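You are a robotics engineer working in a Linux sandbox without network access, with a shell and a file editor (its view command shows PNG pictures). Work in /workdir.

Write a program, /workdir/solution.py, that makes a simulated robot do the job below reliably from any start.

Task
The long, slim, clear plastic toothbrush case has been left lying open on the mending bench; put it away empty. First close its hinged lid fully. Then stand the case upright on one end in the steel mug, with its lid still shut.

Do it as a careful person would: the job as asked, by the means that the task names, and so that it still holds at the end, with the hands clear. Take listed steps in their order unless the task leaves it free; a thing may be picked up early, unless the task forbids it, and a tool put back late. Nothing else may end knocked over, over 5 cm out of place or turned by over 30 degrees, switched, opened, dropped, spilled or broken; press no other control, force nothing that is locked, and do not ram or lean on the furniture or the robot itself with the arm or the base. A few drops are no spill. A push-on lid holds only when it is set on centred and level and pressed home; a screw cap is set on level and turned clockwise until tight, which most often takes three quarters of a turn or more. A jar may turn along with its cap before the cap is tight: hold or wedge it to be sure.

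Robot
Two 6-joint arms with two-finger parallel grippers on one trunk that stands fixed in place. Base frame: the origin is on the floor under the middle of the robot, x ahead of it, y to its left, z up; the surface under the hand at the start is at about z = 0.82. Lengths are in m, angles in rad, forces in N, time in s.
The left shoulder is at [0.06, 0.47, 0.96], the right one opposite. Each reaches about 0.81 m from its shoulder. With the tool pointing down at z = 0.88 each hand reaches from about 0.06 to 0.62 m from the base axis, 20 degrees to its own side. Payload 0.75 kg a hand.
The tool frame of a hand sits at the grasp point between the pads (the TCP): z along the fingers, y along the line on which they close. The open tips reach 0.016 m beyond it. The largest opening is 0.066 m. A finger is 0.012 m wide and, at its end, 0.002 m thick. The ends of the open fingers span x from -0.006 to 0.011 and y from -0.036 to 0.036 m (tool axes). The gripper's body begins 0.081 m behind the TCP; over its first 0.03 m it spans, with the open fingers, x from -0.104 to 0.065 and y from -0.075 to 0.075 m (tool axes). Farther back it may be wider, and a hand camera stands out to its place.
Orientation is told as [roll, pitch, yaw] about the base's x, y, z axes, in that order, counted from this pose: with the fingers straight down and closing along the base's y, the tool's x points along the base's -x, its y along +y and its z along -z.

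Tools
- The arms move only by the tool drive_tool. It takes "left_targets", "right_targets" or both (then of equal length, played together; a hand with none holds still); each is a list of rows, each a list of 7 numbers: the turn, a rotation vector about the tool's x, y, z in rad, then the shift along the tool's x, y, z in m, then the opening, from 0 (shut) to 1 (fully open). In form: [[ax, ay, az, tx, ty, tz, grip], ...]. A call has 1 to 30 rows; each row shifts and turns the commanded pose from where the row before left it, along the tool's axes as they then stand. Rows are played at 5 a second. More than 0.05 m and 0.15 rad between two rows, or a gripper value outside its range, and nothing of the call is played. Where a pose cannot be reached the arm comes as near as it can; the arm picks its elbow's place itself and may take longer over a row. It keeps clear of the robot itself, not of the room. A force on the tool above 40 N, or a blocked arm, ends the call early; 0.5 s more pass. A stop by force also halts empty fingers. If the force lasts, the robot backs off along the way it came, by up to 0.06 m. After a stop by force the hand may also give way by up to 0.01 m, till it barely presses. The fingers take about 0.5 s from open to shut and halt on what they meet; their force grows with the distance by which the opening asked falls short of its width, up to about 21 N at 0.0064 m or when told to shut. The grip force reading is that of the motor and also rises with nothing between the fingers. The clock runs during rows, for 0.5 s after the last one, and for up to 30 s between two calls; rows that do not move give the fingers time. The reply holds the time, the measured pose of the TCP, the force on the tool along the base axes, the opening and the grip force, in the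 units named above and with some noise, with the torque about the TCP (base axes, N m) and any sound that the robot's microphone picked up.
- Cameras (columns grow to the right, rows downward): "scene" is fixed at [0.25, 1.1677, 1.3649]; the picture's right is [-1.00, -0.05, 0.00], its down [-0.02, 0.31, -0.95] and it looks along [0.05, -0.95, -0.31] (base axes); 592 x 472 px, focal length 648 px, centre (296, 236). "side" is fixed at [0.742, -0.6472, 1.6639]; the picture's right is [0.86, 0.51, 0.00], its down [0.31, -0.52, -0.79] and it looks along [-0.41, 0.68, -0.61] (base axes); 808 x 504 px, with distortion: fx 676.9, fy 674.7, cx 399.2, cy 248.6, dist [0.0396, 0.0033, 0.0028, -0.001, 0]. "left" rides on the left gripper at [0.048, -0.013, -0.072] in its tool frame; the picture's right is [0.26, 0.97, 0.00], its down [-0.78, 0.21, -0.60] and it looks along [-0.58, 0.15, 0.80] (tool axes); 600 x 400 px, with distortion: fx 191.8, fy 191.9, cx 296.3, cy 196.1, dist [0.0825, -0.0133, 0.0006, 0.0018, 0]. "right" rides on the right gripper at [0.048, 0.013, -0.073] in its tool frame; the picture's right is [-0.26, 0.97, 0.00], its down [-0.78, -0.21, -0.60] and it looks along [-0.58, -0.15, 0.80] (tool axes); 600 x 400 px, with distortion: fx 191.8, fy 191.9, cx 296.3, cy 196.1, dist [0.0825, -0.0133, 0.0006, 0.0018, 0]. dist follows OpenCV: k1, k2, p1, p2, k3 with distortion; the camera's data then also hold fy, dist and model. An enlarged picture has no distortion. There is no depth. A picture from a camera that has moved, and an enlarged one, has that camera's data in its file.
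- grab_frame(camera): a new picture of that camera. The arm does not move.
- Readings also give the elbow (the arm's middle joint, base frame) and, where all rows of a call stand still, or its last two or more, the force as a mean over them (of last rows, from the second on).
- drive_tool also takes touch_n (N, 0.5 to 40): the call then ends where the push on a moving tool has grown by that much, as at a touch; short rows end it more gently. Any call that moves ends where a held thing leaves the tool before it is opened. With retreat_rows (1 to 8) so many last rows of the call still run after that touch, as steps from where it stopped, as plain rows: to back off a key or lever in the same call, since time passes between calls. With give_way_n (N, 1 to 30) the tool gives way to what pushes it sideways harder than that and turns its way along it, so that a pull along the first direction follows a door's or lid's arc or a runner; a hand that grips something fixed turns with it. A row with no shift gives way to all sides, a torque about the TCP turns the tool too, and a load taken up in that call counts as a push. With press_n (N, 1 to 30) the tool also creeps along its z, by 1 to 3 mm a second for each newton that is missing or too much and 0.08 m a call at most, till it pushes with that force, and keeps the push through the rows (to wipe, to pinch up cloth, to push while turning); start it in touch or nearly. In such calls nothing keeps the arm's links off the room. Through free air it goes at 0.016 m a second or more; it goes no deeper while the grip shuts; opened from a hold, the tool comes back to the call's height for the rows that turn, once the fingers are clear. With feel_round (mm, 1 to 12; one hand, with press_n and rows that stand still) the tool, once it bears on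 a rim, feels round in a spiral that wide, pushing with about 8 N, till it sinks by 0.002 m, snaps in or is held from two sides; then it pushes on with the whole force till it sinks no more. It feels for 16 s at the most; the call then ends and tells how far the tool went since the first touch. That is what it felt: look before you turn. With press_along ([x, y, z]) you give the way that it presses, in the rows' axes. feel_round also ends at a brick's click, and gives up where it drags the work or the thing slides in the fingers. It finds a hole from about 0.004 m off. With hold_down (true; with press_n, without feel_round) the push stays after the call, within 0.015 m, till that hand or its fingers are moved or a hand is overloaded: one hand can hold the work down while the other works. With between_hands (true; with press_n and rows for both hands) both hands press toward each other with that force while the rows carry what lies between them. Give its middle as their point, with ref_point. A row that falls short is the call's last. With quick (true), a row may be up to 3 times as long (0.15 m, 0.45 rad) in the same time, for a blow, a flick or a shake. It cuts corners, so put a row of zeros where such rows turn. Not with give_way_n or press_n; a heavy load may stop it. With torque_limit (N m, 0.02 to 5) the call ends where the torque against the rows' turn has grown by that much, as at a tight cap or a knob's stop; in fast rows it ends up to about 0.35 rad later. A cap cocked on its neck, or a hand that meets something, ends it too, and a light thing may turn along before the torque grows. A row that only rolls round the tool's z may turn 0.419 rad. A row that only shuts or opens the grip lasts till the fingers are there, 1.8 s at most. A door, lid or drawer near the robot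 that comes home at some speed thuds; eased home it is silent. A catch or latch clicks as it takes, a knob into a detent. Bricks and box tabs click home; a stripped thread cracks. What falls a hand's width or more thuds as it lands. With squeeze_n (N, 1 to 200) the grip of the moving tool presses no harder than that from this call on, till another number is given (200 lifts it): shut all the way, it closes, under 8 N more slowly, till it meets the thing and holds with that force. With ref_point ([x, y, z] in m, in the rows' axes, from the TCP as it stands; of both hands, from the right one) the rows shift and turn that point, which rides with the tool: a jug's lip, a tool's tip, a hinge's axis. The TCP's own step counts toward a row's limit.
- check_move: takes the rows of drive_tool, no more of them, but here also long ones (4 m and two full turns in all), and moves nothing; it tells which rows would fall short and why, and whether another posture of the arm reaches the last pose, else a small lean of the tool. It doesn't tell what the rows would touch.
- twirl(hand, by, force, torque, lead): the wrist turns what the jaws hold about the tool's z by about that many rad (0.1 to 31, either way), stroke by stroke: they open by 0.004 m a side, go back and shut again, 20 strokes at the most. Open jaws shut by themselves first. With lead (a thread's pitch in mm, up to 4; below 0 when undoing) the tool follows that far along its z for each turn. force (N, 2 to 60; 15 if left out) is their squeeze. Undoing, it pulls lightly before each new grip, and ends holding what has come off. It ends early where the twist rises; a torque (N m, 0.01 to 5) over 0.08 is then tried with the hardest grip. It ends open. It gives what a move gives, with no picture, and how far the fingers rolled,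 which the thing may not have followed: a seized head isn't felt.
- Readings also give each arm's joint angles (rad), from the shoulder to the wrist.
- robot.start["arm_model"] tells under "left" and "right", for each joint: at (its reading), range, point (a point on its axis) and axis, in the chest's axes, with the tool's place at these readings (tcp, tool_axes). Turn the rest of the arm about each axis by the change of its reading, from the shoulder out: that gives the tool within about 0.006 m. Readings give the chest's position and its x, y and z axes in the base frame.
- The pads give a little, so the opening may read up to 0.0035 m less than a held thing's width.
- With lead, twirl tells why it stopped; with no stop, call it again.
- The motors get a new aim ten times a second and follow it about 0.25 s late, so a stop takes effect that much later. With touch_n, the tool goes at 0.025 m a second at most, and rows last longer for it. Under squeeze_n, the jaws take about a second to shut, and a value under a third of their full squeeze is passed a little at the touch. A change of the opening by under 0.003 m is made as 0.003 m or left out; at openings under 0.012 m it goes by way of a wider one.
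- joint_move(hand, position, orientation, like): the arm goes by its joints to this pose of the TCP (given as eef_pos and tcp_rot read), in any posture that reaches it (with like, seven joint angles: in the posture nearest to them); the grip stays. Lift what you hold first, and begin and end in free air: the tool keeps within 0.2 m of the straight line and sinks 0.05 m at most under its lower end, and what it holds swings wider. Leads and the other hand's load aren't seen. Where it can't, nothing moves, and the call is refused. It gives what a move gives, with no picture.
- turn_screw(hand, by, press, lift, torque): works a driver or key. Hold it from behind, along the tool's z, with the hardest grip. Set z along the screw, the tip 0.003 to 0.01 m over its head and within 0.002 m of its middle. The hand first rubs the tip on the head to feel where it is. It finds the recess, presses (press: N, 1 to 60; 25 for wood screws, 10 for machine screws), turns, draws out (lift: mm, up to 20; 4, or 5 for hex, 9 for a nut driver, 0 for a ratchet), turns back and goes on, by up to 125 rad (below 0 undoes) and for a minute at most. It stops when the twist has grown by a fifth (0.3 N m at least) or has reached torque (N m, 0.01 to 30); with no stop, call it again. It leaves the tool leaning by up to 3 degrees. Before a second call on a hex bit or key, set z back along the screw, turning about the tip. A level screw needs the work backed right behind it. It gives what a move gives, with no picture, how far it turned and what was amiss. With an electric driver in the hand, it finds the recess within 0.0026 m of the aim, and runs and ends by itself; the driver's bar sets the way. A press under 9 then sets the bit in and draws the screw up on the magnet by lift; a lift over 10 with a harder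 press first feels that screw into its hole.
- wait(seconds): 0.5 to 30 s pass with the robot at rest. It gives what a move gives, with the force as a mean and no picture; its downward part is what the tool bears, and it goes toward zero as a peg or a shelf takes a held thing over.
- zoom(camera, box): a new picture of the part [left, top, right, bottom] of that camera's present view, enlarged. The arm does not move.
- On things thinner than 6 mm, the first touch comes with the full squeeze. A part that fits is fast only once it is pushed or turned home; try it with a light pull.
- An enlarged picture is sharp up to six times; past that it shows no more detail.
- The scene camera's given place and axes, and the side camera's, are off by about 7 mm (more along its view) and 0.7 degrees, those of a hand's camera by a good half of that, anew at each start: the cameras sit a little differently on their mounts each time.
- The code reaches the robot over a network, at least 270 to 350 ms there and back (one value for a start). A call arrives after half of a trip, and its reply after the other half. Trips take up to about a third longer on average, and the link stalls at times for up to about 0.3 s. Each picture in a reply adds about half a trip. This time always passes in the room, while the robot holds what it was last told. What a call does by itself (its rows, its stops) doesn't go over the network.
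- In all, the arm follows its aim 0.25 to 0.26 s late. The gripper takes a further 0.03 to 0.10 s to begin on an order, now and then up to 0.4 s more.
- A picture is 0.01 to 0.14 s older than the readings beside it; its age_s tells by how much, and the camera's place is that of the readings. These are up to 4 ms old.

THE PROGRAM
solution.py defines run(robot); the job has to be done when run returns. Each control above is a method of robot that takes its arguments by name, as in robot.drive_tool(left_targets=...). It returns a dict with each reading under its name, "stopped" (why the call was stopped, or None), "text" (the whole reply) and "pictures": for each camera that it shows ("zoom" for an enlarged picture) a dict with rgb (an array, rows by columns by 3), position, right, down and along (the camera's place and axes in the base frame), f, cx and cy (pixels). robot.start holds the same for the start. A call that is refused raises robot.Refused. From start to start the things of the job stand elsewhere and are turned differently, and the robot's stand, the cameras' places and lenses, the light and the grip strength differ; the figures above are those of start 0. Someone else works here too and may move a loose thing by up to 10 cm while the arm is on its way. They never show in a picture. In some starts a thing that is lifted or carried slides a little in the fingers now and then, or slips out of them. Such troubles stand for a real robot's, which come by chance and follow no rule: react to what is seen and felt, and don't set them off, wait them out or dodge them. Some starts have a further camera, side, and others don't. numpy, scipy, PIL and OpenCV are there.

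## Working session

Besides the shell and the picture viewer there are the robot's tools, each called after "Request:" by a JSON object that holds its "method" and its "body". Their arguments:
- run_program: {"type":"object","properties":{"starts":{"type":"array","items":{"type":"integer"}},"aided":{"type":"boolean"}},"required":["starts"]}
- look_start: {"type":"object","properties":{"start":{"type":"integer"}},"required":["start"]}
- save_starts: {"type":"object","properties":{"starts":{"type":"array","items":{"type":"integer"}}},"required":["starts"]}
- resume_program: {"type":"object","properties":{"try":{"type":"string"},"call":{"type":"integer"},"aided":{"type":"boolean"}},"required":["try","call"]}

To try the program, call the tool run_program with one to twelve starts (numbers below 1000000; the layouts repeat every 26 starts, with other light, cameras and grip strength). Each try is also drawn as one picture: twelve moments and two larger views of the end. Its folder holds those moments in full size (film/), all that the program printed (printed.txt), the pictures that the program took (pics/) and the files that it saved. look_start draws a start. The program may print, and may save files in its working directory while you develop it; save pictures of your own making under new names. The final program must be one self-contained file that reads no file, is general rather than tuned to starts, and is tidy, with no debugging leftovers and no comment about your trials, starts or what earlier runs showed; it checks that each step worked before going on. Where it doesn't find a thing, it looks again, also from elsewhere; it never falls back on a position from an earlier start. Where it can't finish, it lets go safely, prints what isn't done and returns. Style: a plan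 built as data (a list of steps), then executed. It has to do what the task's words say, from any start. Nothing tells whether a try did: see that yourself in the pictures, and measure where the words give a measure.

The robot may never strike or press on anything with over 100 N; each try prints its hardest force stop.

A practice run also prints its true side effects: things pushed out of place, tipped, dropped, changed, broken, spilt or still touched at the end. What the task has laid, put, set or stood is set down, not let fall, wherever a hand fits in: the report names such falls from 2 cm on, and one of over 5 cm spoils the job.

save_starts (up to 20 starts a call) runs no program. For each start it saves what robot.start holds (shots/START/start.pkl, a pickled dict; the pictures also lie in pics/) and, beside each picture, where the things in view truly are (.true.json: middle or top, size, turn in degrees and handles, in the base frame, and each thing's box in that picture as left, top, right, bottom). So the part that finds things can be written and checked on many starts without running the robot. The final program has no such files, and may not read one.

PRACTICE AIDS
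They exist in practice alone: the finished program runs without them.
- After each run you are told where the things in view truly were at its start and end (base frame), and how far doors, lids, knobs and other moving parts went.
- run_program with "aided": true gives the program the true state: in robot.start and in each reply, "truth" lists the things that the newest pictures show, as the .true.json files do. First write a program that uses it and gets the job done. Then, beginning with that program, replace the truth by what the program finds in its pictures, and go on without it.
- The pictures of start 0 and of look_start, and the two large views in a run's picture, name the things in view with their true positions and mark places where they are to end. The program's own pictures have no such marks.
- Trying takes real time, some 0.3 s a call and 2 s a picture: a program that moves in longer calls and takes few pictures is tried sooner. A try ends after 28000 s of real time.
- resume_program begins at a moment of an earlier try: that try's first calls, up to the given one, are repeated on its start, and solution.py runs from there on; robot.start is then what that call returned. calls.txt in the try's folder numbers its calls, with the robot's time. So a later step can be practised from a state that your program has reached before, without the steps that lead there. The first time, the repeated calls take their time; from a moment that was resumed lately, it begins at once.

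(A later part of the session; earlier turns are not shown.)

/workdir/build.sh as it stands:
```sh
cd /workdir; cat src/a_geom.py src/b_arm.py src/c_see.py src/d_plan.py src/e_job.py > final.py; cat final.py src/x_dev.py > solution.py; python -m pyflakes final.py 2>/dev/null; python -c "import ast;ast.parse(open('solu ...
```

Request:
{"method": "run_program", "body": {"starts": [104,209,314,419,524,629,734,839,944,1049]}}

```text
start 104: the program ran to its end; ended at 162 s after 108 calls; force stops 0; side effects: none; picture: runs/018_start104/film.png
truly, at the start (base frame, m): travel case lid middle [0.355, 0.033, 0.856], turned to 110.0 degrees (shut 0.0, open 110.0); toothbrush travel case middle [0.387, 0.029, 0.831], turned 83.0 degrees; steel mug middle [0.432, 0.257, 0.864], turned 66.0 degrees; thread tension dial middle [0.689, 0.155, 1.058], turned to 90.0 degrees (shut 0.0, open 180.0); toothbrush middle [0.451, -0.3, 0.828], turned 90.0 degrees; sewing start button middle [0.697, 0.148, 1.01], slid to -0.0 (shut 0.0, open 0.003); stitch length dial middle [0.684, -0.125, 1.053], turned to 60.0 degrees (shut 0.0, open 180.0); denim patch middle [0.604, 0.227, 0.821], its own corners [[0.558, 0.289, 0.821], [0.563, 0.169, 0.822], [0.647, 0.166, 0.821], [0.642, 0.286, 0.821]], 100% lying open; notions tray middle [0.595, -0.13, 0.83], turned -90.0 degrees; bobbin middle [0.575, 0.36, 0.826], turned 90.0 degrees; striped hem sample middle [0.603, 0.027, 0.821], its own corners [[0.57, 0.097, 0.822], [0.561, -0.032, 0.822], [0.634, -0.043, 0.821], [0.643, 0.087, 0.821]], 100% lying open; thimble middle [0.563, -0.27, 0.831], turned 90.0 degrees; needle bar middle [0.726, 0.142, 0.959], slid to 0.0 (shut 0.0, open 0.01); sewing machine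 power switch middle [0.687, -0.118, 0.92], slid to 0.0 (shut 0.0, open 0.014); spare bobbin middle [0.572, 0.4, 0.826], turned 90.0 degrees; brass button middle [0.59, -0.25, 0.824], turned 90.0 degrees
truly, at the end (base frame, m): travel case lid middle [0.429, 0.272, 0.921], turned to 0.0 degrees (shut 0.0, open 110.0); toothbrush travel case middle [0.448, 0.281, 0.921], turned -111.0 degrees; steel mug middle [0.432, 0.257, 0.864], turned 66.0 degrees; toothbrush middle [0.451, -0.3, 0.828], turned 90.0 degrees
truly, parts that move: travel case lid turns from 0 (shut) to 110 (open) degrees: 110 at the start, -0 to 110 on the way, 0 at the end; thread tension dial turns from 0 (shut) to 180 (open) degrees: 90 at the start, 90 to 90 on the way, 90 at the end; sewing start button slides from 0 (shut) to 3 (open) mm: -0 at the start, -0 to -0 on the way, -0 at the end; stitch length dial turns from 0 (shut) to 180 (open) degrees: 60 at the start, 60 to 60 on the way, 60 at the end; needle bar slides from 0 (shut) to 10 (open) mm: 0 at the start, 0 to 0 on the way, 0 at the end; sewing machine power switch slides from 0 (shut) to 14 (open) mm: 0 at the start, 0 to 0 on the way, 0 at the end; presser foot lever slides from 0 (shut) to 14 (open) mm: 0 at the start, 0 to 0 on the way, 0 at the end; bobbin winder switch slides from 0 (shut) to 14 (open) mm: 0 at the start, 0 to 0 on the way, 0 at the end
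fold: the case is not where it was
Done: the case is shut and stands in the mug.

start 209: the program ran to its end; ended at 156 s after 102 calls; force stops 0; side effects: none; picture: runs/018_start209/film.png
truly, at the start (base frame, m): travel case lid middle [0.371, -0.033, 0.856], turned to 110.0 degrees (shut 0.0, open 110.0); toothbrush travel case middle [0.403, -0.027, 0.831], turned 100.0 degrees; steel mug middle [0.369, 0.304, 0.864], turned 29.0 degrees; toothbrush middle [0.308, -0.3, 0.828], turned 90.0 degrees; thread tension dial middle [0.689, 0.155, 1.058], turned to 90.0 degrees (shut 0.0, open 180.0); sewing start button middle [0.697, 0.148, 1.01], slid to -0.0 (shut 0.0, open 0.003); denim patch middle [0.604, 0.227, 0.821], its own corners [[0.558, 0.289, 0.821], [0.563, 0.169, 0.822], [0.647, 0.166, 0.821], [0.642, 0.286, 0.821]], 100% lying open; stitch length dial middle [0.684, -0.125, 1.053], turned to 60.0 degrees (shut 0.0, open 180.0); bobbin middle [0.575, 0.36, 0.826], turned 90.0 degrees; notions tray middle [0.595, -0.13, 0.83], turned -90.0 degrees; spare bobbin middle [0.572, 0.4, 0.826], turned 90.0 degrees; thimble middle [0.563, -0.27, 0.831], turned 90.0 degrees; striped hem sample middle [0.603, 0.027, 0.821], its own corners [[0.57, 0.097, 0.822], [0.561, -0.032, 0.822], [0.634, -0.043, 0.821], [0.643, 0.087, 0.821]], 100% lying open; needle bar middle [0.726, 0.142, 0.959], slid to 0.0 (shut 0.0, open 0.01); sewing machine power switch middle [0.687, -0.118, 0.92], slid to 0.0 (shut 0.0, open 0.014); brass button middle [0.59, -0.25, 0.824], turned 90.0 degrees
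truly, at the end (base frame, m): travel case lid middle [0.378, 0.306, 0.921], turned to 0.0 degrees (shut 0.0, open 110.0); toothbrush travel case middle [0.396, 0.315, 0.921], turned -159.0 degrees; steel mug middle [0.369, 0.304, 0.864], turned 29.0 degrees; toothbrush middle [0.308, -0.3, 0.828], turned 90.0 degrees
truly, parts that move: travel case lid turns from 0 (shut) to 110 (open) degrees: 110 at the start, -0 to 110 on the way, 0 at the end; thread tension dial turns from 0 (shut) to 180 (open) degrees: 90 at the start, 90 to 90 on the way, 90 at the end; sewing start button slides from 0 (shut) to 3 (open) mm: -0 at the start, -0 to -0 on the way, -0 at the end; stitch length dial turns from 0 (shut) to 180 (open) degrees: 60 at the start, 60 to 60 on the way, 60 at the end; needle bar slides from 0 (shut) to 10 (open) mm: 0 at the start, 0 to 0 on the way, 0 at the end; sewing machine power switch slides from 0 (shut) to 14 (open) mm: 0 at the start, 0 to 0 on the way, 0 at the end; ultrasonic start button slides from 0 (shut) to 3 (open) mm: -0 at the start, -0 to -0 on the way, -0 at the end; presser foot lever slides from 0 (shut) to 14 (open) mm: 0 at the start, 0 to 0 on the way, 0 at the end
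Done: the case is shut and stands in the mug.

start 314: the program ran to its end; ended at 226 s after 140 calls; force stops 0; side effects: none; picture: runs/018_start314/film.png
truly, at the start (base frame, m): travel case lid middle [0.468, -0.079, 0.856], turned to 110.0 degrees (shut 0.0, open 110.0); toothbrush travel case middle [0.444, -0.057, 0.831], turned -132.0 degrees; steel mug middle [0.374, 0.212, 0.864], turned -120.0 degrees; toothbrush middle [0.42, -0.263, 0.828], turned 90.0 degrees; stitch length dial middle [0.684, -0.125, 1.053], turned to 60.0 degrees (shut 0.0, open 180.0); thimble middle [0.563, -0.27, 0.831], turned 90.0 degrees; notions tray middle [0.595, -0.13, 0.83], turned -90.0 degrees; brass button middle [0.59, -0.25, 0.824], turned 90.0 degrees; thread tension dial middle [0.689, 0.155, 1.058], turned to 90.0 degrees (shut 0.0, open 180.0); striped hem sample middle [0.603, 0.027, 0.821], its own corners [[0.57, 0.097, 0.822], [0.561, -0.032, 0.822], [0.634, -0.043, 0.821], [0.643, 0.087, 0.821]], 100% lying open; sewing machine power switch middle [0.687, -0.118, 0.92], slid to 0.0 (shut 0.0, open 0.014); sewing start button middle [0.697, 0.148, 1.01], slid to -0.0 (shut 0.0, open 0.003); coat button middle [0.63, -0.225, 0.822], turned 90.0 degrees; denim patch middle [0.604, 0.227, 0.821], its own corners [[0.558, 0.289, 0.821], [0.563, 0.169, 0.822], [0.647, 0.166, 0.821], [0.642, 0.286, 0.821]], 100% lying open
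truly, at the end (base frame, m): travel case lid middle [0.353, 0.184, 0.921], turned to -0.0 degrees (shut 0.0, open 110.0); toothbrush travel case middle [0.367, 0.198, 0.921], turned 57.0 degrees; steel mug middle [0.374, 0.212, 0.864], turned -120.0 degrees; toothbrush middle [0.42, -0.263, 0.828], turned 90.0 degrees
truly, parts that move: travel case lid turns from 0 (shut) to 110 (open) degrees: 110 at the start, -0 to 110 on the way, -0 at the end; stitch length dial turns from 0 (shut) to 180 (open) degrees: 60 at the start, 60 to 60 on the way, 60 at the end; thread tension dial turns from 0 (shut) to 180 (open) degrees: 90 at the start, 90 to 90 on the way, 90 at the end; sewing machine power switch slides from 0 (shut) to 14 (open) mm: 0 at the start, 0 to 0 on the way, 0 at the end; sewing start button slides from 0 (shut) to 3 (open) mm: -0 at the start, -0 to -0 on the way, -0 at the end; ultrasonic start button slides from 0 (shut) to 3 (open) mm: -0 at the start, -0 to -0 on the way, -0 at the end; needle bar slides from 0 (shut) to 10 (open) mm: 0 at the start, 0 to 0 on the way, 0 at the end; presser foot lever slides from 0 (shut) to 14 (open) mm: 0 at the start, 0 to 0 on the way, 0 at the end
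erect: the hand cannot stand the case in the mug in this grip
check: the case is not in the mug
Done: the case is shut and stands in the mug.

start 419: the program ran to its end; ended at 188 s after 120 calls; force stops 0; side effects: none; picture: runs/018_start419/film.png
truly, at the start (base frame, m): travel case lid middle [0.401, 0.04, 0.856], turned to 110.0 degrees (shut 0.0, open 110.0); toothbrush travel case middle [0.411, 0.009, 0.831], turned 18.0 degrees; steel mug middle [0.433, 0.329, 0.864], turned 24.0 degrees; toothbrush middle [0.42, -0.246, 0.828], turned 90.0 degrees; thread tension dial middle [0.689, 0.055, 1.058], turned to 90.0 degrees (shut 0.0, open 180.0); striped hem sample middle [0.603, -0.073, 0.821], its own corners [[0.57, -0.003, 0.822], [0.561, -0.132, 0.822], [0.634, -0.143, 0.821], [0.643, -0.013, 0.821]], 100% lying open; sewing start button middle [0.697, 0.048, 1.01], slid to -0.0 (shut 0.0, open 0.003); bobbin middle [0.575, 0.26, 0.826], turned 90.0 degrees; spare bobbin middle [0.572, 0.3, 0.826], turned 90.0 degrees; stitch length dial middle [0.684, -0.225, 1.053], turned to 60.0 degrees (shut 0.0, open 180.0); thread spool middle [0.575, 0.37, 0.845], turned 90.0 degrees
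truly, at the end (base frame, m): travel case lid middle [0.451, 0.35, 0.921], turned to 0.0 degrees (shut 0.0, open 110.0); toothbrush travel case middle [0.458, 0.331, 0.921], turned 39.0 degrees; steel mug middle [0.433, 0.329, 0.864], turned 24.0 degrees; toothbrush middle [0.42, -0.246, 0.828], turned 90.0 degrees
truly, parts that move: travel case lid turns from 0 (shut) to 110 (open) degrees: 110 at the start, -0 to 110 on the way, 0 at the end; thread tension dial turns from 0 (shut) to 180 (open) degrees: 90 at the start, 90 to 90 on the way, 90 at the end; sewing start button slides from 0 (shut) to 3 (open) mm: -0 at the start, -0 to -0 on the way, -0 at the end; stitch length dial turns from 0 (shut) to 180 (open) degrees: 60 at the start, 60 to 60 on the way, 60 at the end; needle bar slides from 0 (shut) to 10 (open) mm: 0 at the start, 0 to 0 on the way, 0 at the end; sewing machine power switch slides from 0 (shut) to 14 (open) mm: 0 at the start, 0 to 0 on the way, 0 at the end; presser foot lever slides from 0 (shut) to 14 (open) mm: 0 at the start, 0 to 0 on the way, 0 at the end; bobbin winder switch slides from 0 (shut) to 14 (open) mm: 0 at the start, 0 to 0 on the way, 0 at the end
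Done: the case is shut and stands in the mug.

start 524: the program ran to its end; ended at 167 s after 118 calls; force stops 0; side effects: none; picture: runs/018_start524/film.png
truly, at the start (base frame, m): travel case lid middle [0.324, -0.076, 0.856], turned to 110.0 degrees (shut 0.0, open 110.0); toothbrush travel case middle [0.356, -0.085, 0.831], turned 75.0 degrees; steel mug middle [0.337, 0.238, 0.864], turned -82.0 degrees; toothbrush middle [0.42, -0.235, 0.828], turned 90.0 degrees; thread tension dial middle [0.689, 0.055, 1.058], turned to 90.0 degrees (shut 0.0, open 180.0); bobbin middle [0.575, 0.26, 0.826], turned 90.0 degrees; denim patch middle [0.603, 0.127, 0.821], its own corners [[0.558, 0.189, 0.821], [0.563, 0.069, 0.822], [0.647, 0.066, 0.821], [0.642, 0.186, 0.821]], 100% lying open; stitch length dial middle [0.684, -0.225, 1.053], turned to 60.0 degrees (shut 0.0, open 180.0); notions tray middle [0.595, -0.23, 0.83], turned -90.0 degrees; striped hem sample middle [0.603, -0.073, 0.821], its own corners [[0.57, -0.003, 0.822], [0.561, -0.132, 0.822], [0.634, -0.143, 0.821], [0.643, -0.013, 0.821]], 100% lying open; sewing start button middle [0.697, 0.048, 1.01], slid to -0.0 (shut 0.0, open 0.003); spare bobbin middle [0.572, 0.3, 0.826], turned 90.0 degrees
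truly, at the end (base frame, m): travel case lid middle [0.324, 0.214, 0.921], turned to 0.0 degrees (shut 0.0, open 110.0); toothbrush travel case middle [0.345, 0.215, 0.921], turned 85.0 degrees; steel mug middle [0.337, 0.238, 0.864], turned -82.0 degrees; toothbrush middle [0.42, -0.235, 0.828], turned 90.0 degrees
truly, parts that move: travel case lid turns from 0 (shut) to 110 (open) degrees: 110 at the start, -0 to 110 on the way, 0 at the end; thread tension dial turns from 0 (shut) to 180 (open) degrees: 90 at the start, 90 to 90 on the way, 90 at the end; stitch length dial turns from 0 (shut) to 180 (open) degrees: 60 at the start, 60 to 60 on the way, 60 at the end; sewing start button slides from 0 (shut) to 3 (open) mm: -0 at the start, -0 to -0 on the way, -0 at the end; sewing machine power switch slides from 0 (shut) to 14 (open) mm: 0 at the start, 0 to 0 on the way, 0 at the end; needle bar slides from 0 (shut) to 10 (open) mm: 0 at the start, 0 to 0 on the way, 0 at the end; ultrasonic start button slides from 0 (shut) to 3 (open) mm: -0 at the start, -0 to -0 on the way, -0 at the end; presser foot lever slides from 0 (shut) to 14 (open) mm: 0 at the start, 0 to 0 on the way, 0 at the end
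lower: the case met the mug's rim
Done: the case is shut and stands in the mug.

start 629: the program ran to its end; ended at 206 s after 119 calls; force stops 0; side effects: none; picture: runs/018_start629/film.png
truly, at the start (base frame, m): travel case lid middle [0.417, 0.031, 0.856], turned to 110.0 degrees (shut 0.0, open 110.0); toothbrush travel case middle [0.426, 0.063, 0.831], turned 165.0 degrees; steel mug middle [0.469, 0.193, 0.864], turned -66.0 degrees; toothbrush middle [0.42, -0.234, 0.828], turned 90.0 degrees; thread tension dial middle [0.689, 0.105, 1.058], turned to 90.0 degrees (shut 0.0, open 180.0); denim patch middle [0.604, 0.177, 0.821], its own corners [[0.558, 0.239, 0.821], [0.563, 0.119, 0.822], [0.647, 0.116, 0.821], [0.642, 0.236, 0.821]], 100% lying open; sewing start button middle [0.697, 0.098, 1.01], slid to -0.0 (shut 0.0, open 0.003); bobbin middle [0.575, 0.31, 0.826], turned 90.0 degrees; spare bobbin middle [0.572, 0.35, 0.826], turned 90.0 degrees; stitch length dial middle [0.684, -0.175, 1.053], turned to 60.0 degrees (shut 0.0, open 180.0); striped hem sample middle [0.603, -0.023, 0.821], its own corners [[0.57, 0.047, 0.822], [0.561, -0.082, 0.822], [0.634, -0.093, 0.821], [0.643, 0.037, 0.821]], 100% lying open; notions tray middle [0.595, -0.18, 0.83], turned -90.0 degrees; thread spool middle [0.575, 0.42, 0.845], turned 90.0 degrees; needle bar middle [0.726, 0.092, 0.959], slid to 0.0 (shut 0.0, open 0.01); bobbin winder switch middle [0.642, 0.387, 0.872], slid to 0.0 (shut 0.0, open 0.014)
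truly, at the end (base frame, m): travel case lid middle [0.465, 0.167, 0.921], turned to 0.0 degrees (shut 0.0, open 110.0); toothbrush travel case middle [0.485, 0.167, 0.921], turned -87.0 degrees; steel mug middle [0.469, 0.191, 0.864], turned -69.0 degrees; toothbrush middle [0.42, -0.234, 0.828], turned 90.0 degrees
truly, parts that move: travel case lid turns from 0 (shut) to 110 (open) degrees: 110 at the start, -0 to 110 on the way, 0 at the end; thread tension dial turns from 0 (shut) to 180 (open) degrees: 90 at the start, 90 to 90 on the way, 90 at the end; sewing start button slides from 0 (shut) to 3 (open) mm: -0 at the start, -0 to -0 on the way, -0 at the end; stitch length dial turns from 0 (shut) to 180 (open) degrees: 60 at the start, 60 to 60 on the way, 60 at the end; needle bar slides from 0 (shut) to 10 (open) mm: 0 at the start, 0 to 0 on the way, 0 at the end; bobbin winder switch slides from 0 (shut) to 14 (open) mm: 0 at the start, 0 to 0 on the way, 0 at the end; presser foot lever slides from 0 (shut) to 14 (open) mm: 0 at the start, 0 to 0 on the way, 0 at the end; sewing machine power switch slides from 0 (shut) to 14 (open) mm: 0 at the start, 0 to 0 on the way, 0 at the end
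fold: the case is not where it was
Done: the case is shut and stands in the mug.

start 734: the program ran to its end; ended at 182 s after 116 calls; force stops 0; side effects: none; picture: runs/018_start734/film.png
truly, at the start (base frame, m): travel case lid middle [0.445, -0.046, 0.856], turned to 110.0 degrees (shut 0.0, open 110.0); toothbrush travel case middle [0.438, -0.078, 0.831], turned -13.0 degrees; steel mug middle [0.475, 0.123, 0.864], turned 144.0 degrees; stitch length dial middle [0.684, -0.175, 1.053], turned to 60.0 degrees (shut 0.0, open 180.0); toothbrush middle [0.42, -0.386, 0.828], turned 90.0 degrees; thread tension dial middle [0.689, 0.105, 1.058], turned to 90.0 degrees (shut 0.0, open 180.0); notions tray middle [0.595, -0.18, 0.83], turned -90.0 degrees; thimble middle [0.563, -0.32, 0.831], turned 90.0 degrees; sewing machine power switch middle [0.688, -0.168, 0.92], slid to 0.0 (shut 0.0, open 0.014); sewing start button middle [0.697, 0.098, 1.01], slid to -0.0 (shut 0.0, open 0.003); brass button middle [0.59, -0.3, 0.824], turned 90.0 degrees; denim patch middle [0.603, 0.177, 0.821], its own corners [[0.558, 0.239, 0.821], [0.563, 0.119, 0.822], [0.647, 0.116, 0.821], [0.642, 0.236, 0.821]], 100% lying open
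truly, at the end (base frame, m): travel case lid middle [0.453, 0.153, 0.921], turned to 0.0 degrees (shut 0.0, open 110.0); toothbrush travel case middle [0.456, 0.133, 0.921], turned 136.0 degrees; steel mug middle [0.475, 0.123, 0.864], turned 144.0 degrees; toothbrush middle [0.42, -0.386, 0.828], turned 90.0 degrees
truly, parts that move: travel case lid turns from 0 (shut) to 110 (open) degrees: 110 at the start, -0 to 110 on the way, 0 at the end; stitch length dial turns from 0 (shut) to 180 (open) degrees: 60 at the start, 60 to 60 on the way, 60 at the end; thread tension dial turns from 0 (shut) to 180 (open) degrees: 90 at the start, 90 to 90 on the way, 90 at the end; sewing machine power switch slides from 0 (shut) to 14 (open) mm: 0 at the start, 0 to 0 on the way, 0 at the end; sewing start button slides from 0 (shut) to 3 (open) mm: -0 at the start, -0 to -0 on the way, -0 at the end; needle bar slides from 0 (shut) to 10 (open) mm: 0 at the start, 0 to 0 on the way, 0 at the end; ultrasonic start button slides from 0 (shut) to 3 (open) mm: -0 at the start, -0 to -0 on the way, -0 at the end; sewing hand wheel turns from 0 (shut) to 360 (open) degrees: -0 at the start, -0 to -0 on the way, -0 at the end
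Done: the case is shut and stands in the mug.

start 839: the program ran to its end; ended at 182 s after 120 calls; force stops 0; side effects: none; picture: runs/018_start839/film.png
truly, at the start (base frame, m): travel case lid middle [0.445, 0.045, 0.856], turned to 110.0 degrees (shut 0.0, open 110.0); toothbrush travel case middle [0.424, 0.07, 0.831], turned -139.0 degrees; steel mug middle [0.486, 0.32, 0.864], turned -54.0 degrees; toothbrush middle [0.42, -0.215, 0.828], turned 90.0 degrees; thread tension dial middle [0.689, 0.155, 1.058], turned to 90.0 degrees (shut 0.0, open 180.0); stitch length dial middle [0.684, -0.125, 1.053], turned to 60.0 degrees (shut 0.0, open 180.0); notions tray middle [0.595, -0.13, 0.83], turned -90.0 degrees; striped hem sample middle [0.603, 0.027, 0.821], its own corners [[0.57, 0.097, 0.822], [0.561, -0.032, 0.822], [0.634, -0.043, 0.821], [0.643, 0.087, 0.821]], 100% lying open; sewing start button middle [0.697, 0.148, 1.01], slid to -0.0 (shut 0.0, open 0.003); denim patch middle [0.604, 0.227, 0.821], its own corners [[0.558, 0.289, 0.821], [0.563, 0.169, 0.822], [0.647, 0.166, 0.821], [0.642, 0.286, 0.821]], 100% lying open; bobbin middle [0.575, 0.36, 0.826], turned 90.0 degrees; sewing machine power switch middle [0.687, -0.118, 0.92], slid to 0.0 (shut 0.0, open 0.014)
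truly, at the end (base frame, m): travel case lid middle [0.488, 0.293, 0.921], turned to 0.0 degrees (shut 0.0, open 110.0); toothbrush travel case middle [0.506, 0.303, 0.921], turned 119.0 degrees; steel mug middle [0.486, 0.32, 0.864], turned -54.0 degrees; toothbrush middle [0.42, -0.215, 0.828], turned 90.0 degrees
truly, parts that move: travel case lid turns from 0 (shut) to 110 (open) degrees: 110 at the start, -0 to 110 on the way, 0 at the end; thread tension dial turns from 0 (shut) to 180 (open) degrees: 90 at the start, 90 to 90 on the way, 90 at the end; stitch length dial turns from 0 (shut) to 180 (open) degrees: 60 at the start, 60 to 60 on the way, 60 at the end; sewing start button slides from 0 (shut) to 3 (open) mm: -0 at the start, -0 to -0 on the way, -0 at the end; sewing machine power switch slides from 0 (shut) to 14 (open) mm: 0 at the start, 0 to 0 on the way, 0 at the end; needle bar slides from 0 (shut) to 10 (open) mm: 0 at the start, 0 to 0 on the way, 0 at the end; presser foot lever slides from 0 (shut) to 14 (open) mm: 0 at the start, 0 to 0 on the way, 0 at the end; bobbin winder switch slides from 0 (shut) to 14 (open) mm: 0 at the start, 0 to 0 on the way, 0 at the end
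take: the case is not where it was
Done: the case is shut and stands in the mug.

start 944: the program ran to its end; ended at 150 s after 98 calls; force stops 0; side effects: none; picture: runs/018_start944/film.png
truly, at the start (base frame, m): travel case lid middle [0.417, -0.33, 0.856], turned to 110.0 degrees (shut 0.0, open 110.0); toothbrush travel case middle [0.439, -0.306, 0.831], turned 138.0 degrees; steel mug middle [0.464, 0.059, 0.864], turned 169.0 degrees; toothbrush middle [0.47, -0.542, 0.828], turned 90.0 degrees; thread spool middle [0.625, 0.47, 0.845], turned 90.0 degrees; thread spool middle [0.625, 0.42, 0.845], turned 90.0 degrees; cloth-wrapped button blank middle [0.635, 0.532, 0.828], turned 90.0 degrees; cloth-wrapped button blank middle [0.635, 0.568, 0.828], turned 90.0 degrees; bobbin winder switch middle [0.692, 0.387, 0.872], slid to 0.0 (shut 0.0, open 0.014); ultrasonic start button middle [0.632, -0.47, 0.873], slid to -0.0 (shut 0.0, open 0.003); cloth-wrapped button blank middle [0.67, 0.532, 0.828], turned 90.0 degrees; blanks tray middle [0.67, 0.55, 0.827], turned 0.0 degrees; cloth-wrapped button blank middle [0.67, 0.568, 0.828], turned 90.0 degrees; thimble middle [0.613, -0.32, 0.831], turned 90.0 degrees; press ram middle [0.705, 0.69, 0.95], slid to -0.0 (shut 0.0, open 0.058); cloth-wrapped button blank middle [0.705, 0.532, 0.828], turned 90.0 degrees
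truly, at the end (base frame, m): travel case lid middle [0.436, 0.051, 0.921], turned to 0.0 degrees (shut 0.0, open 110.0); toothbrush travel case middle [0.443, 0.07, 0.921], turned 3.0 degrees; steel mug middle [0.464, 0.059, 0.864], turned 169.0 degrees
truly, parts that move: travel case lid turns from 0 (shut) to 110 (open) degrees: 110 at the start, -0 to 110 on the way, 0 at the end; bobbin winder switch slides from 0 (shut) to 14 (open) mm: 0 at the start, 0 to 0 on the way, 0 at the end; ultrasonic start button slides from 0 (shut) to 3 (open) mm: -0 at the start, -0 to -0 on the way, -0 at the end; press ram slides from 0 (shut) to 58 (open) mm: -0 at the start, -0 to -0 on the way, -0 at the end; winder chuck turns from 0 (shut) to 360 (open) degrees: 0 at the start, 0 to 0 on the way, 0 at the end; stitch length dial turns from 0 (shut) to 180 (open) degrees: 60 at the start, 60 to 60 on the way, 60 at the end; thread tension dial turns from 0 (shut) to 180 (open) degrees: 90 at the start, 90 to 90 on the way, 90 at the end; needle bar slides from 0 (shut) to 10 (open) mm: 0 at the start, 0 to 0 on the way, 0 at the end
Done: the case is shut and stands in the mug.

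start 1049: the program ran to its end; ended at 177 s after 112 calls; force stops 0; side effects: none; picture: runs/018_start1049/film.png
truly, at the start (base frame, m): travel case lid middle [0.423, -0.196, 0.856], turned to 110.0 degrees (shut 0.0, open 110.0); toothbrush travel case middle [0.434, -0.227, 0.831], turned 20.0 degrees; steel mug middle [0.479, 0.157, 0.864], turned -17.0 degrees; thread spool middle [0.575, 0.47, 0.845], turned 90.0 degrees; thread spool middle [0.575, 0.52, 0.845], turned 90.0 degrees; spare bobbin middle [0.572, 0.4, 0.826], turned 90.0 degrees; toothbrush middle [0.42, -0.42, 0.828], turned 90.0 degrees; bobbin winder switch middle [0.642, 0.437, 0.872], slid to 0.0 (shut 0.0, open 0.014); bobbin middle [0.575, 0.36, 0.826], turned 90.0 degrees; cloth-wrapped button blank middle [0.585, 0.582, 0.828], turned 90.0 degrees; thimble middle [0.563, -0.27, 0.831], turned 90.0 degrees; cloth-wrapped button blank middle [0.585, 0.618, 0.828], turned 90.0 degrees; cloth-wrapped button blank middle [0.62, 0.582, 0.828], turned 90.0 degrees; stitch length dial middle [0.684, -0.125, 1.053], turned to 60.0 degrees (shut 0.0, open 180.0); blanks tray middle [0.62, 0.6, 0.827], turned 0.0 degrees; brass button middle [0.59, -0.25, 0.824], turned 90.0 degrees
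truly, at the end (base frame, m): travel case lid middle [0.488, 0.141, 0.921], turned to 0.0 degrees (shut 0.0, open 110.0); toothbrush travel case middle [0.504, 0.153, 0.921], turned 5.0 degrees; steel mug middle [0.479, 0.157, 0.864], turned -17.0 degrees; toothbrush middle [0.42, -0.42, 0.828], turned 90.0 degrees
truly, parts that move: travel case lid turns from 0 (shut) to 110 (open) degrees: 110 at the start, -0 to 110 on the way, 0 at the end; bobbin winder switch slides from 0 (shut) to 14 (open) mm: 0 at the start, 0 to 0 on the way, 0 at the end; stitch length dial turns from 0 (shut) to 180 (open) degrees: 60 at the start, 60 to 60 on the way, 60 at the end; winder chuck turns from 0 (shut) to 360 (open) degrees: 0 at the start, 0 to 0 on the way, 0 at the end; ultrasonic start button slides from 0 (shut) to 3 (open) mm: -0 at the start, -0 to -0 on the way, -0 at the end; sewing machine power switch slides from 0 (shut) to 14 (open) mm: 0 at the start, 0 to 0 on the way, 0 at the end; sewing hand wheel turns from 0 (shut) to 360 (open) degrees: -0 at the start, -0 to -0 on the way, -0 at the end; sewing start button slides from 0 (shut) to 3 (open) mm: -0 at the start, -0 to -0 on the way, -0 at the end
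take: the case is not where it was
Done: the case is shut and stands in the mug.
```

View /workdir/runs/018_start314/film.png

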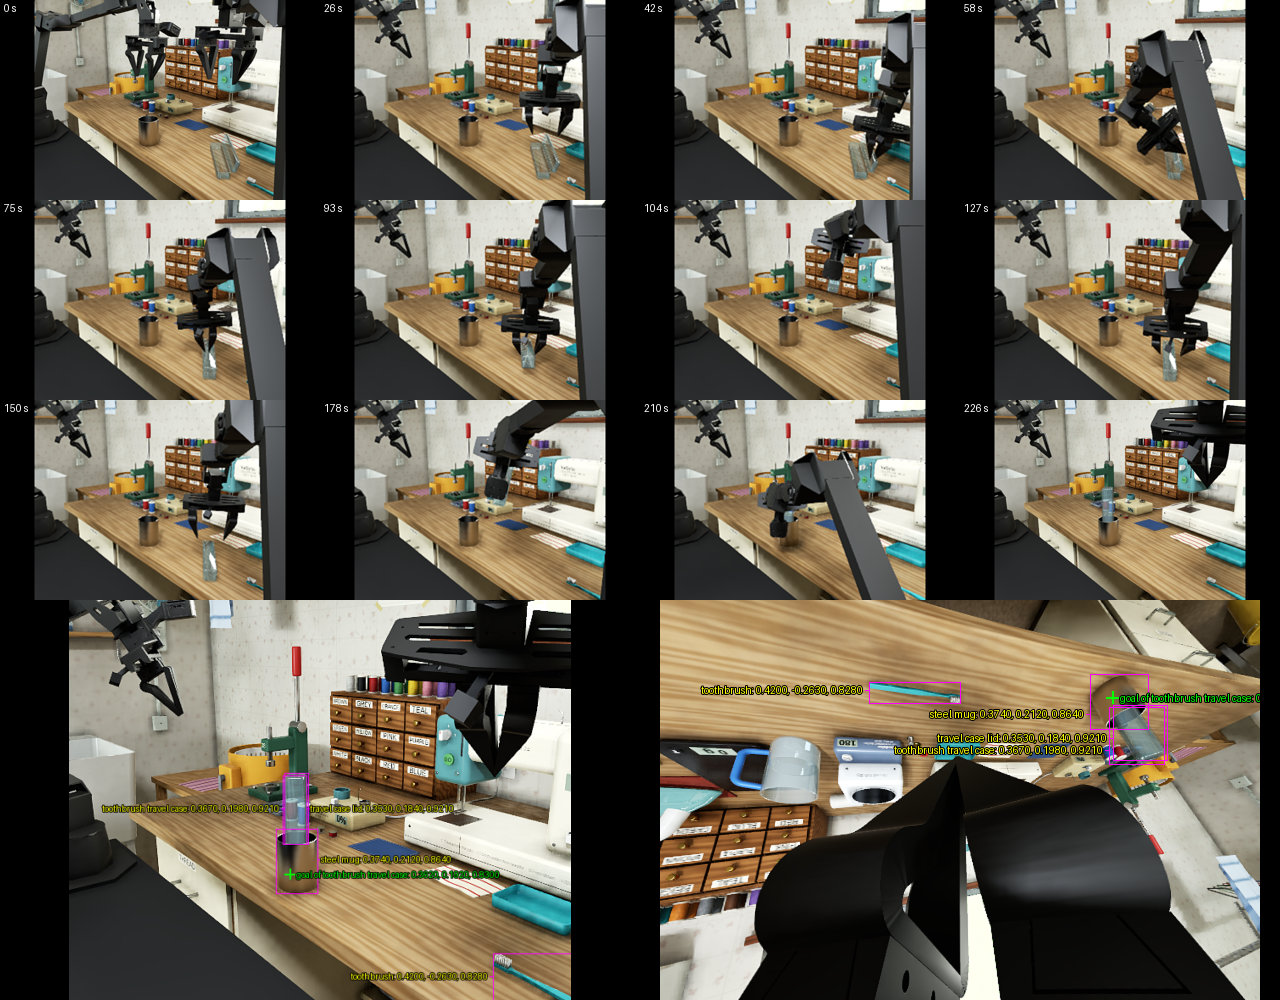

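View /workdir/runs/018_start524/film.png

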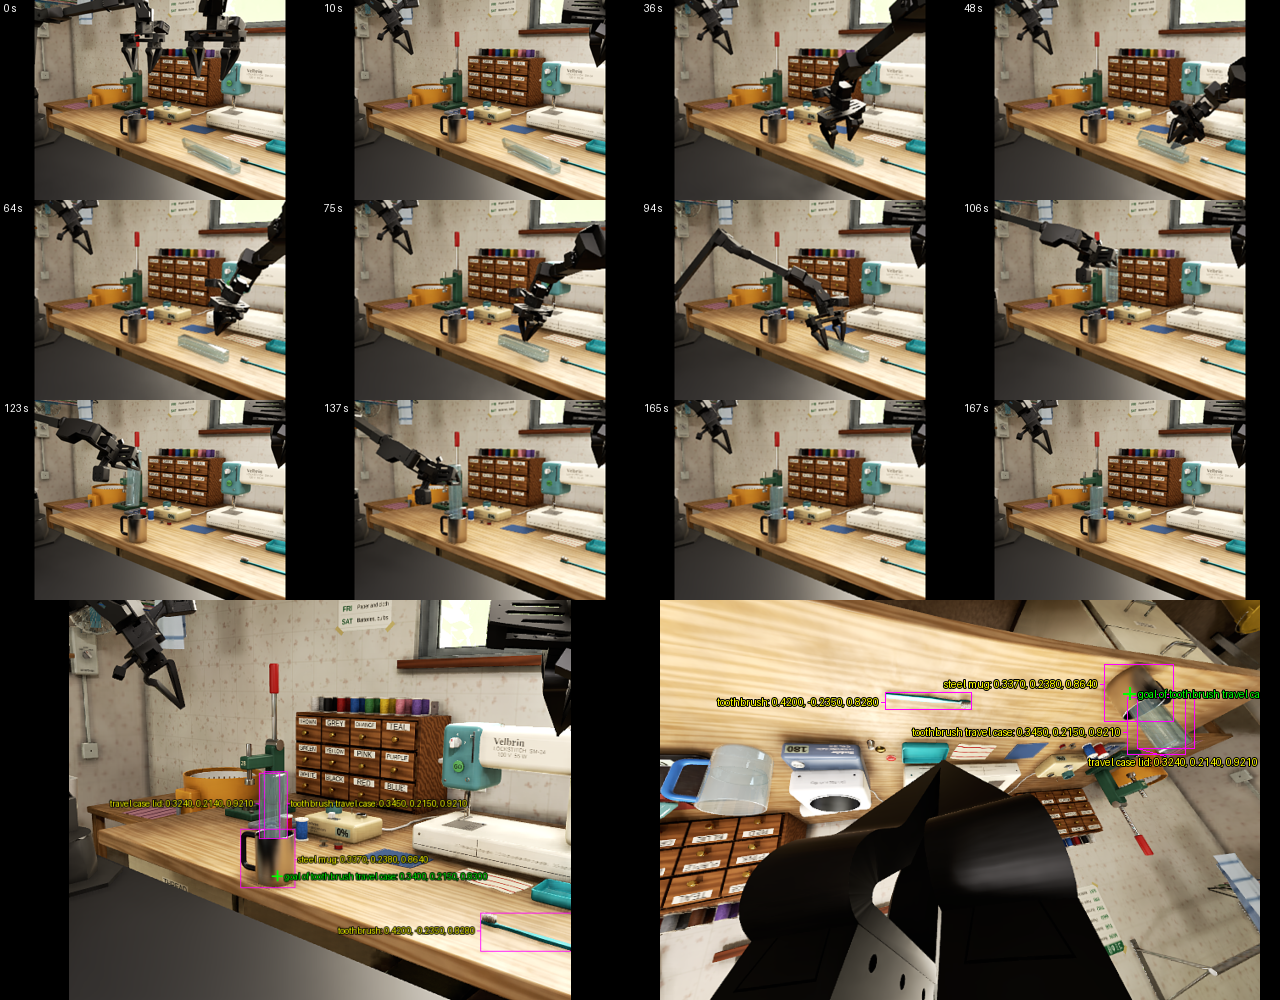

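```bash
cd /workdir; cut -c1-150 runs/018_start314/calls.txt | sed -n 35,100p; echo; cut -c1-150 runs/018_start524/calls.txt | sed -n 65,105p
```

```text
35 64.2 s drive_tool
36 65.7 s drive_tool
37 66.0 s grab_frame
38 67.9 s drive_tool
39 68.3 s grab_frame
40 70.3 s drive_tool
41 70.7 s grab_frame
42 72.4 s drive_tool
43 73.8 s drive_tool
44 75.5 s drive_tool
45 77.0 s drive_tool
46 78.7 s drive_tool
47 80.8 s drive_tool
48 81.2 s grab_frame
49 83.2 s drive_tool
50 83.6 s grab_frame
51 85.4 s drive_tool
52 85.7 s grab_frame
53 87.6 s drive_tool
54 88.0 s grab_frame
55 89.8 s drive_tool
56 91.6 s drive_tool
57 93.3 s drive_tool
58 93.6 s grab_frame
59 95.1 s grab_frame
60 95.6 s grab_frame
61 96.2 s grab_frame
62 96.7 s grab_frame
63 104.3 s drive_tool
64 105.9 s drive_tool
65 106.3 s zoom
66 114.1 s drive_tool
67 115.9 s drive_tool
68 117.2 s drive_tool
69 118.3 s drive_tool
70 119.5 s drive_tool
71 120.6 s drive_tool
72 121.6 s drive_tool
73 122.7 s drive_tool
74 123.8 s drive_tool
75 125.1 s drive_tool
76 126.8 s drive_tool
77 127.2 s grab_frame
78 130.7 s drive_tool
79 131.0 s grab_frame
80 131.6 s grab_frame
81 132.3 s grab_frame
82 132.9 s grab_frame
83 133.9 s grab_frame
84 134.5 s grab_frame
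85 135.0 s grab_frame
86 135.7 s grab_frame
87 149.6 s drive_tool
88 149.9 s grab_frame
89 154.5 s drive_tool
90 154.8 s grab_frame
91 156.9 s drive_tool
92 157.2 s grab_frame
93 159.2 s drive_tool
94 159.5 s grab_frame
95 161.3 s drive_tool
96 161.7 s grab_frame
97 163.3 s drive_tool
98 165.1 s drive_tool
99 166.9 s drive_tool
100 167.2 s grab_frame

65 100.4 s grab_frame
66 106.0 s drive_tool
67 106.4 s zoom
68 108.6 s drive_tool
69 108.9 s zoom
70 111.3 s drive_tool
71 111.7 s zoom
72 113.3 s drive_tool
73 113.7 s zoom
74 115.2 s drive_tool
75 115.5 s zoom
76 116.8 s drive_tool
77 118.2 s drive_tool
78 119.2 s drive_tool
79 120.5 s drive_tool
80 122.3 s drive_tool
81 122.6 s grab_frame
82 123.1 s grab_frame
83 123.6 s grab_frame
84 124.1 s grab_frame
85 126.3 s drive_tool
86 126.6 s zoom
87 128.9 s drive_tool
88 129.3 s zoom
89 131.0 s drive_tool
90 131.3 s zoom
91 132.7 s drive_tool
92 133.1 s zoom
93 134.4 s drive_tool
94 135.8 s drive_tool
95 137.0 s drive_tool
96 138.2 s drive_tool
97 139.4 s drive_tool
98 140.7 s drive_tool
99 141.8 s drive_tool
100 143.1 s drive_tool
101 144.2 s drive_tool
102 144.6 s zoom
103 145.9 s drive_tool
104 147.2 s drive_tool
105 148.2 s drive_tool
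```

```bash
cd /workdir; cp final.py old/final_v18.py; sh build.sh
```

```text
(no output)
```

Request:
{"method": "run_program", "body": {"starts": [314,524], "aided": true}}

```text
start 314: the program ran to its end; ended at 151 s after 98 calls; force stops 0; side effects: none; picture: runs/019_start314/film.png
truly, at the start (base frame, m): travel case lid middle [0.468, -0.079, 0.856], turned to 110.0 degrees (shut 0.0, open 110.0); toothbrush travel case middle [0.444, -0.057, 0.831], turned -132.0 degrees; steel mug middle [0.374, 0.212, 0.864], turned -120.0 degrees; toothbrush middle [0.42, -0.263, 0.828], turned 90.0 degrees; stitch length dial middle [0.684, -0.125, 1.053], turned to 60.0 degrees (shut 0.0, open 180.0); thimble middle [0.563, -0.27, 0.831], turned 90.0 degrees; notions tray middle [0.595, -0.13, 0.83], turned -90.0 degrees; brass button middle [0.59, -0.25, 0.824], turned 90.0 degrees; thread tension dial middle [0.689, 0.155, 1.058], turned to 90.0 degrees (shut 0.0, open 180.0); striped hem sample middle [0.603, 0.027, 0.821], its own corners [[0.57, 0.097, 0.822], [0.561, -0.032, 0.822], [0.634, -0.043, 0.821], [0.643, 0.087, 0.821]], 100% lying open; sewing machine power switch middle [0.687, -0.118, 0.92], slid to 0.0 (shut 0.0, open 0.014); sewing start button middle [0.697, 0.148, 1.01], slid to -0.0 (shut 0.0, open 0.003); coat button middle [0.63, -0.225, 0.822], turned 90.0 degrees; denim patch middle [0.604, 0.227, 0.821], its own corners [[0.558, 0.289, 0.821], [0.563, 0.169, 0.822], [0.647, 0.166, 0.821], [0.642, 0.286, 0.821]], 100% lying open
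truly, at the end (base frame, m): travel case lid middle [0.351, 0.184, 0.921], turned to 0.0 degrees (shut 0.0, open 110.0); toothbrush travel case middle [0.365, 0.198, 0.921], turned 61.0 degrees; steel mug middle [0.374, 0.212, 0.864], turned -120.0 degrees; toothbrush middle [0.42, -0.263, 0.828], turned 90.0 degrees
truly, parts that move: travel case lid turns from 0 (shut) to 110 (open) degrees: 110 at the start, -0 to 110 on the way, 0 at the end; stitch length dial turns from 0 (shut) to 180 (open) degrees: 60 at the start, 60 to 60 on the way, 60 at the end; thread tension dial turns from 0 (shut) to 180 (open) degrees: 90 at the start, 90 to 90 on the way, 90 at the end; sewing machine power switch slides from 0 (shut) to 14 (open) mm: 0 at the start, 0 to 0 on the way, 0 at the end; sewing start button slides from 0 (shut) to 3 (open) mm: -0 at the start, -0 to -0 on the way, -0 at the end; ultrasonic start button slides from 0 (shut) to 3 (open) mm: -0 at the start, -0 to -0 on the way, -0 at the end; needle bar slides from 0 (shut) to 10 (open) mm: 0 at the start, 0 to 0 on the way, 0 at the end; presser foot lever slides from 0 (shut) to 14 (open) mm: 0 at the start, 0 to 0 on the way, 0 at the end
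Done: the case is shut and stands in the mug.

start 524: the program ran to its end; ended at 165 s after 116 calls; force stops 0; side effects: none; picture: runs/019_start524/film.png
truly, at the start (base frame, m): travel case lid middle [0.324, -0.076, 0.856], turned to 110.0 degrees (shut 0.0, open 110.0); toothbrush travel case middle [0.356, -0.085, 0.831], turned 75.0 degrees; steel mug middle [0.337, 0.238, 0.864], turned -82.0 degrees; toothbrush middle [0.42, -0.235, 0.828], turned 90.0 degrees; thread tension dial middle [0.689, 0.055, 1.058], turned to 90.0 degrees (shut 0.0, open 180.0); bobbin middle [0.575, 0.26, 0.826], turned 90.0 degrees; denim patch middle [0.603, 0.127, 0.821], its own corners [[0.558, 0.189, 0.821], [0.563, 0.069, 0.822], [0.647, 0.066, 0.821], [0.642, 0.186, 0.821]], 100% lying open; stitch length dial middle [0.684, -0.225, 1.053], turned to 60.0 degrees (shut 0.0, open 180.0); notions tray middle [0.595, -0.23, 0.83], turned -90.0 degrees; striped hem sample middle [0.603, -0.073, 0.821], its own corners [[0.57, -0.003, 0.822], [0.561, -0.132, 0.822], [0.634, -0.143, 0.821], [0.643, -0.013, 0.821]], 100% lying open; sewing start button middle [0.697, 0.048, 1.01], slid to -0.0 (shut 0.0, open 0.003); spare bobbin middle [0.572, 0.3, 0.826], turned 90.0 degrees
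truly, at the end (base frame, m): travel case lid middle [0.326, 0.212, 0.921], turned to 0.0 degrees (shut 0.0, open 110.0); toothbrush travel case middle [0.346, 0.214, 0.921], turned 82.0 degrees; steel mug middle [0.337, 0.238, 0.864], turned -82.0 degrees; toothbrush middle [0.42, -0.235, 0.828], turned 90.0 degrees
truly, parts that move: travel case lid turns from 0 (shut) to 110 (open) degrees: 110 at the start, -0 to 110 on the way, 0 at the end; thread tension dial turns from 0 (shut) to 180 (open) degrees: 90 at the start, 90 to 90 on the way, 90 at the end; stitch length dial turns from 0 (shut) to 180 (open) degrees: 60 at the start, 60 to 60 on the way, 60 at the end; sewing start button slides from 0 (shut) to 3 (open) mm: -0 at the start, -0 to -0 on the way, -0 at the end; sewing machine power switch slides from 0 (shut) to 14 (open) mm: 0 at the start, 0 to 0 on the way, 0 at the end; needle bar slides from 0 (shut) to 10 (open) mm: 0 at the start, 0 to 0 on the way, 0 at the end; ultrasonic start button slides from 0 (shut) to 3 (open) mm: -0 at the start, -0 to -0 on the way, -0 at the end; presser foot lever slides from 0 (shut) to 14 (open) mm: 0 at the start, 0 to 0 on the way, 0 at the end
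lower: the case met the mug's rim
Done: the case is shut and stands in the mug.
```

```bash
cd /workdir; cp final.py solution.py; for s in 314 524; do echo "== $s"; grep -v "mouth_tint" runs/019_start$s/trace.txt | grep -B16 -A2 -m1 SETBACK | cut -c1-170; done
```

```text
== 314
== 524
 #25 fit_held 0.44 end moved [-3 4 -19] 0.8s
   107.1 l 2 [411 263 1075] lag [0 -1 -2] F [7 -13 3] w 0.035 | [423 256 1045] y120.0 t91 lid 0.0 mug [340 215] 
 #26 fit_held 0.59 end moved [-2 2 -13] 0.8s
AIM
   109.9 l 3 [342 245 1073] lag [-1 -1 -3] F [8 -10 -0] w 0.035 | [352 238 1043] y44.0 t87 lid -0.0 mug [340 215] 
 #27 fit_rim 0.67 [0.336 0.227 0.904] 0.1s
   112.0 l 3 [321 226 1060] lag [-2 0 -2] F [0 4 1] w 0.035 | [331 219 1029] y44.0 t87 lid -0.0 mug [340 215] 
 #28 fit_rim 0.58 [0.336 0.227 0.904] 0.1s
   113.8 l 2 [321 226 1049] lag [-2 -1 -0] F [-0 -2 6] w 0.035 | [331 218 1018] y43.0 t87 lid -0.0 mug [340 215] 
 #29 fit_rim 0.59 [0.334 0.226 0.908] 0.0s
LOWER
   115.3 l 1 [320 225 1048] lag [-1 -0 -1] F [2 0 2] w 0.035 | [330 217 1018] y45.0 t87 lid -0.0 mug [340 215] 
   116.8 l 3 [319 224 1036] lag [-2 -1 -1] F [-1 -2 7] w 0.035 | [328 216 1005] y43.0 t87 lid -0.0 mug [340 215] 
   117.8 l 1 [320 224 1035] lag [-1 -1 4] F [-0 -3 12] w 0.0348 | [329 215 1005] y36.0 t87 lid -0.0 mug [340 215] 
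   119.0 l 2 [322 223 1035] lag [1 -2 10] F [-1 -2 19] w 0.0348 | [331 214 1004] y24.0 t86 lid -0.0 mug [340 215] 
   120.8 l 5 [319 223 1074] lag [-2 -2 -2] F [1 -1 -9] w 0.0348 | [327 217 1043] y14.0 t84 lid -0.0 mug [340 215] 
SETBACK the case met the mug's rim
RECHECK
 #33 find_mug 0.93 [0.345 0.215 0.908] 0.1s
```

```bash
cd /workdir; cmp solution.py old/final_v18.py && cmp solution.py runs/018_start104/solution.py && echo same
```

```text
same
```

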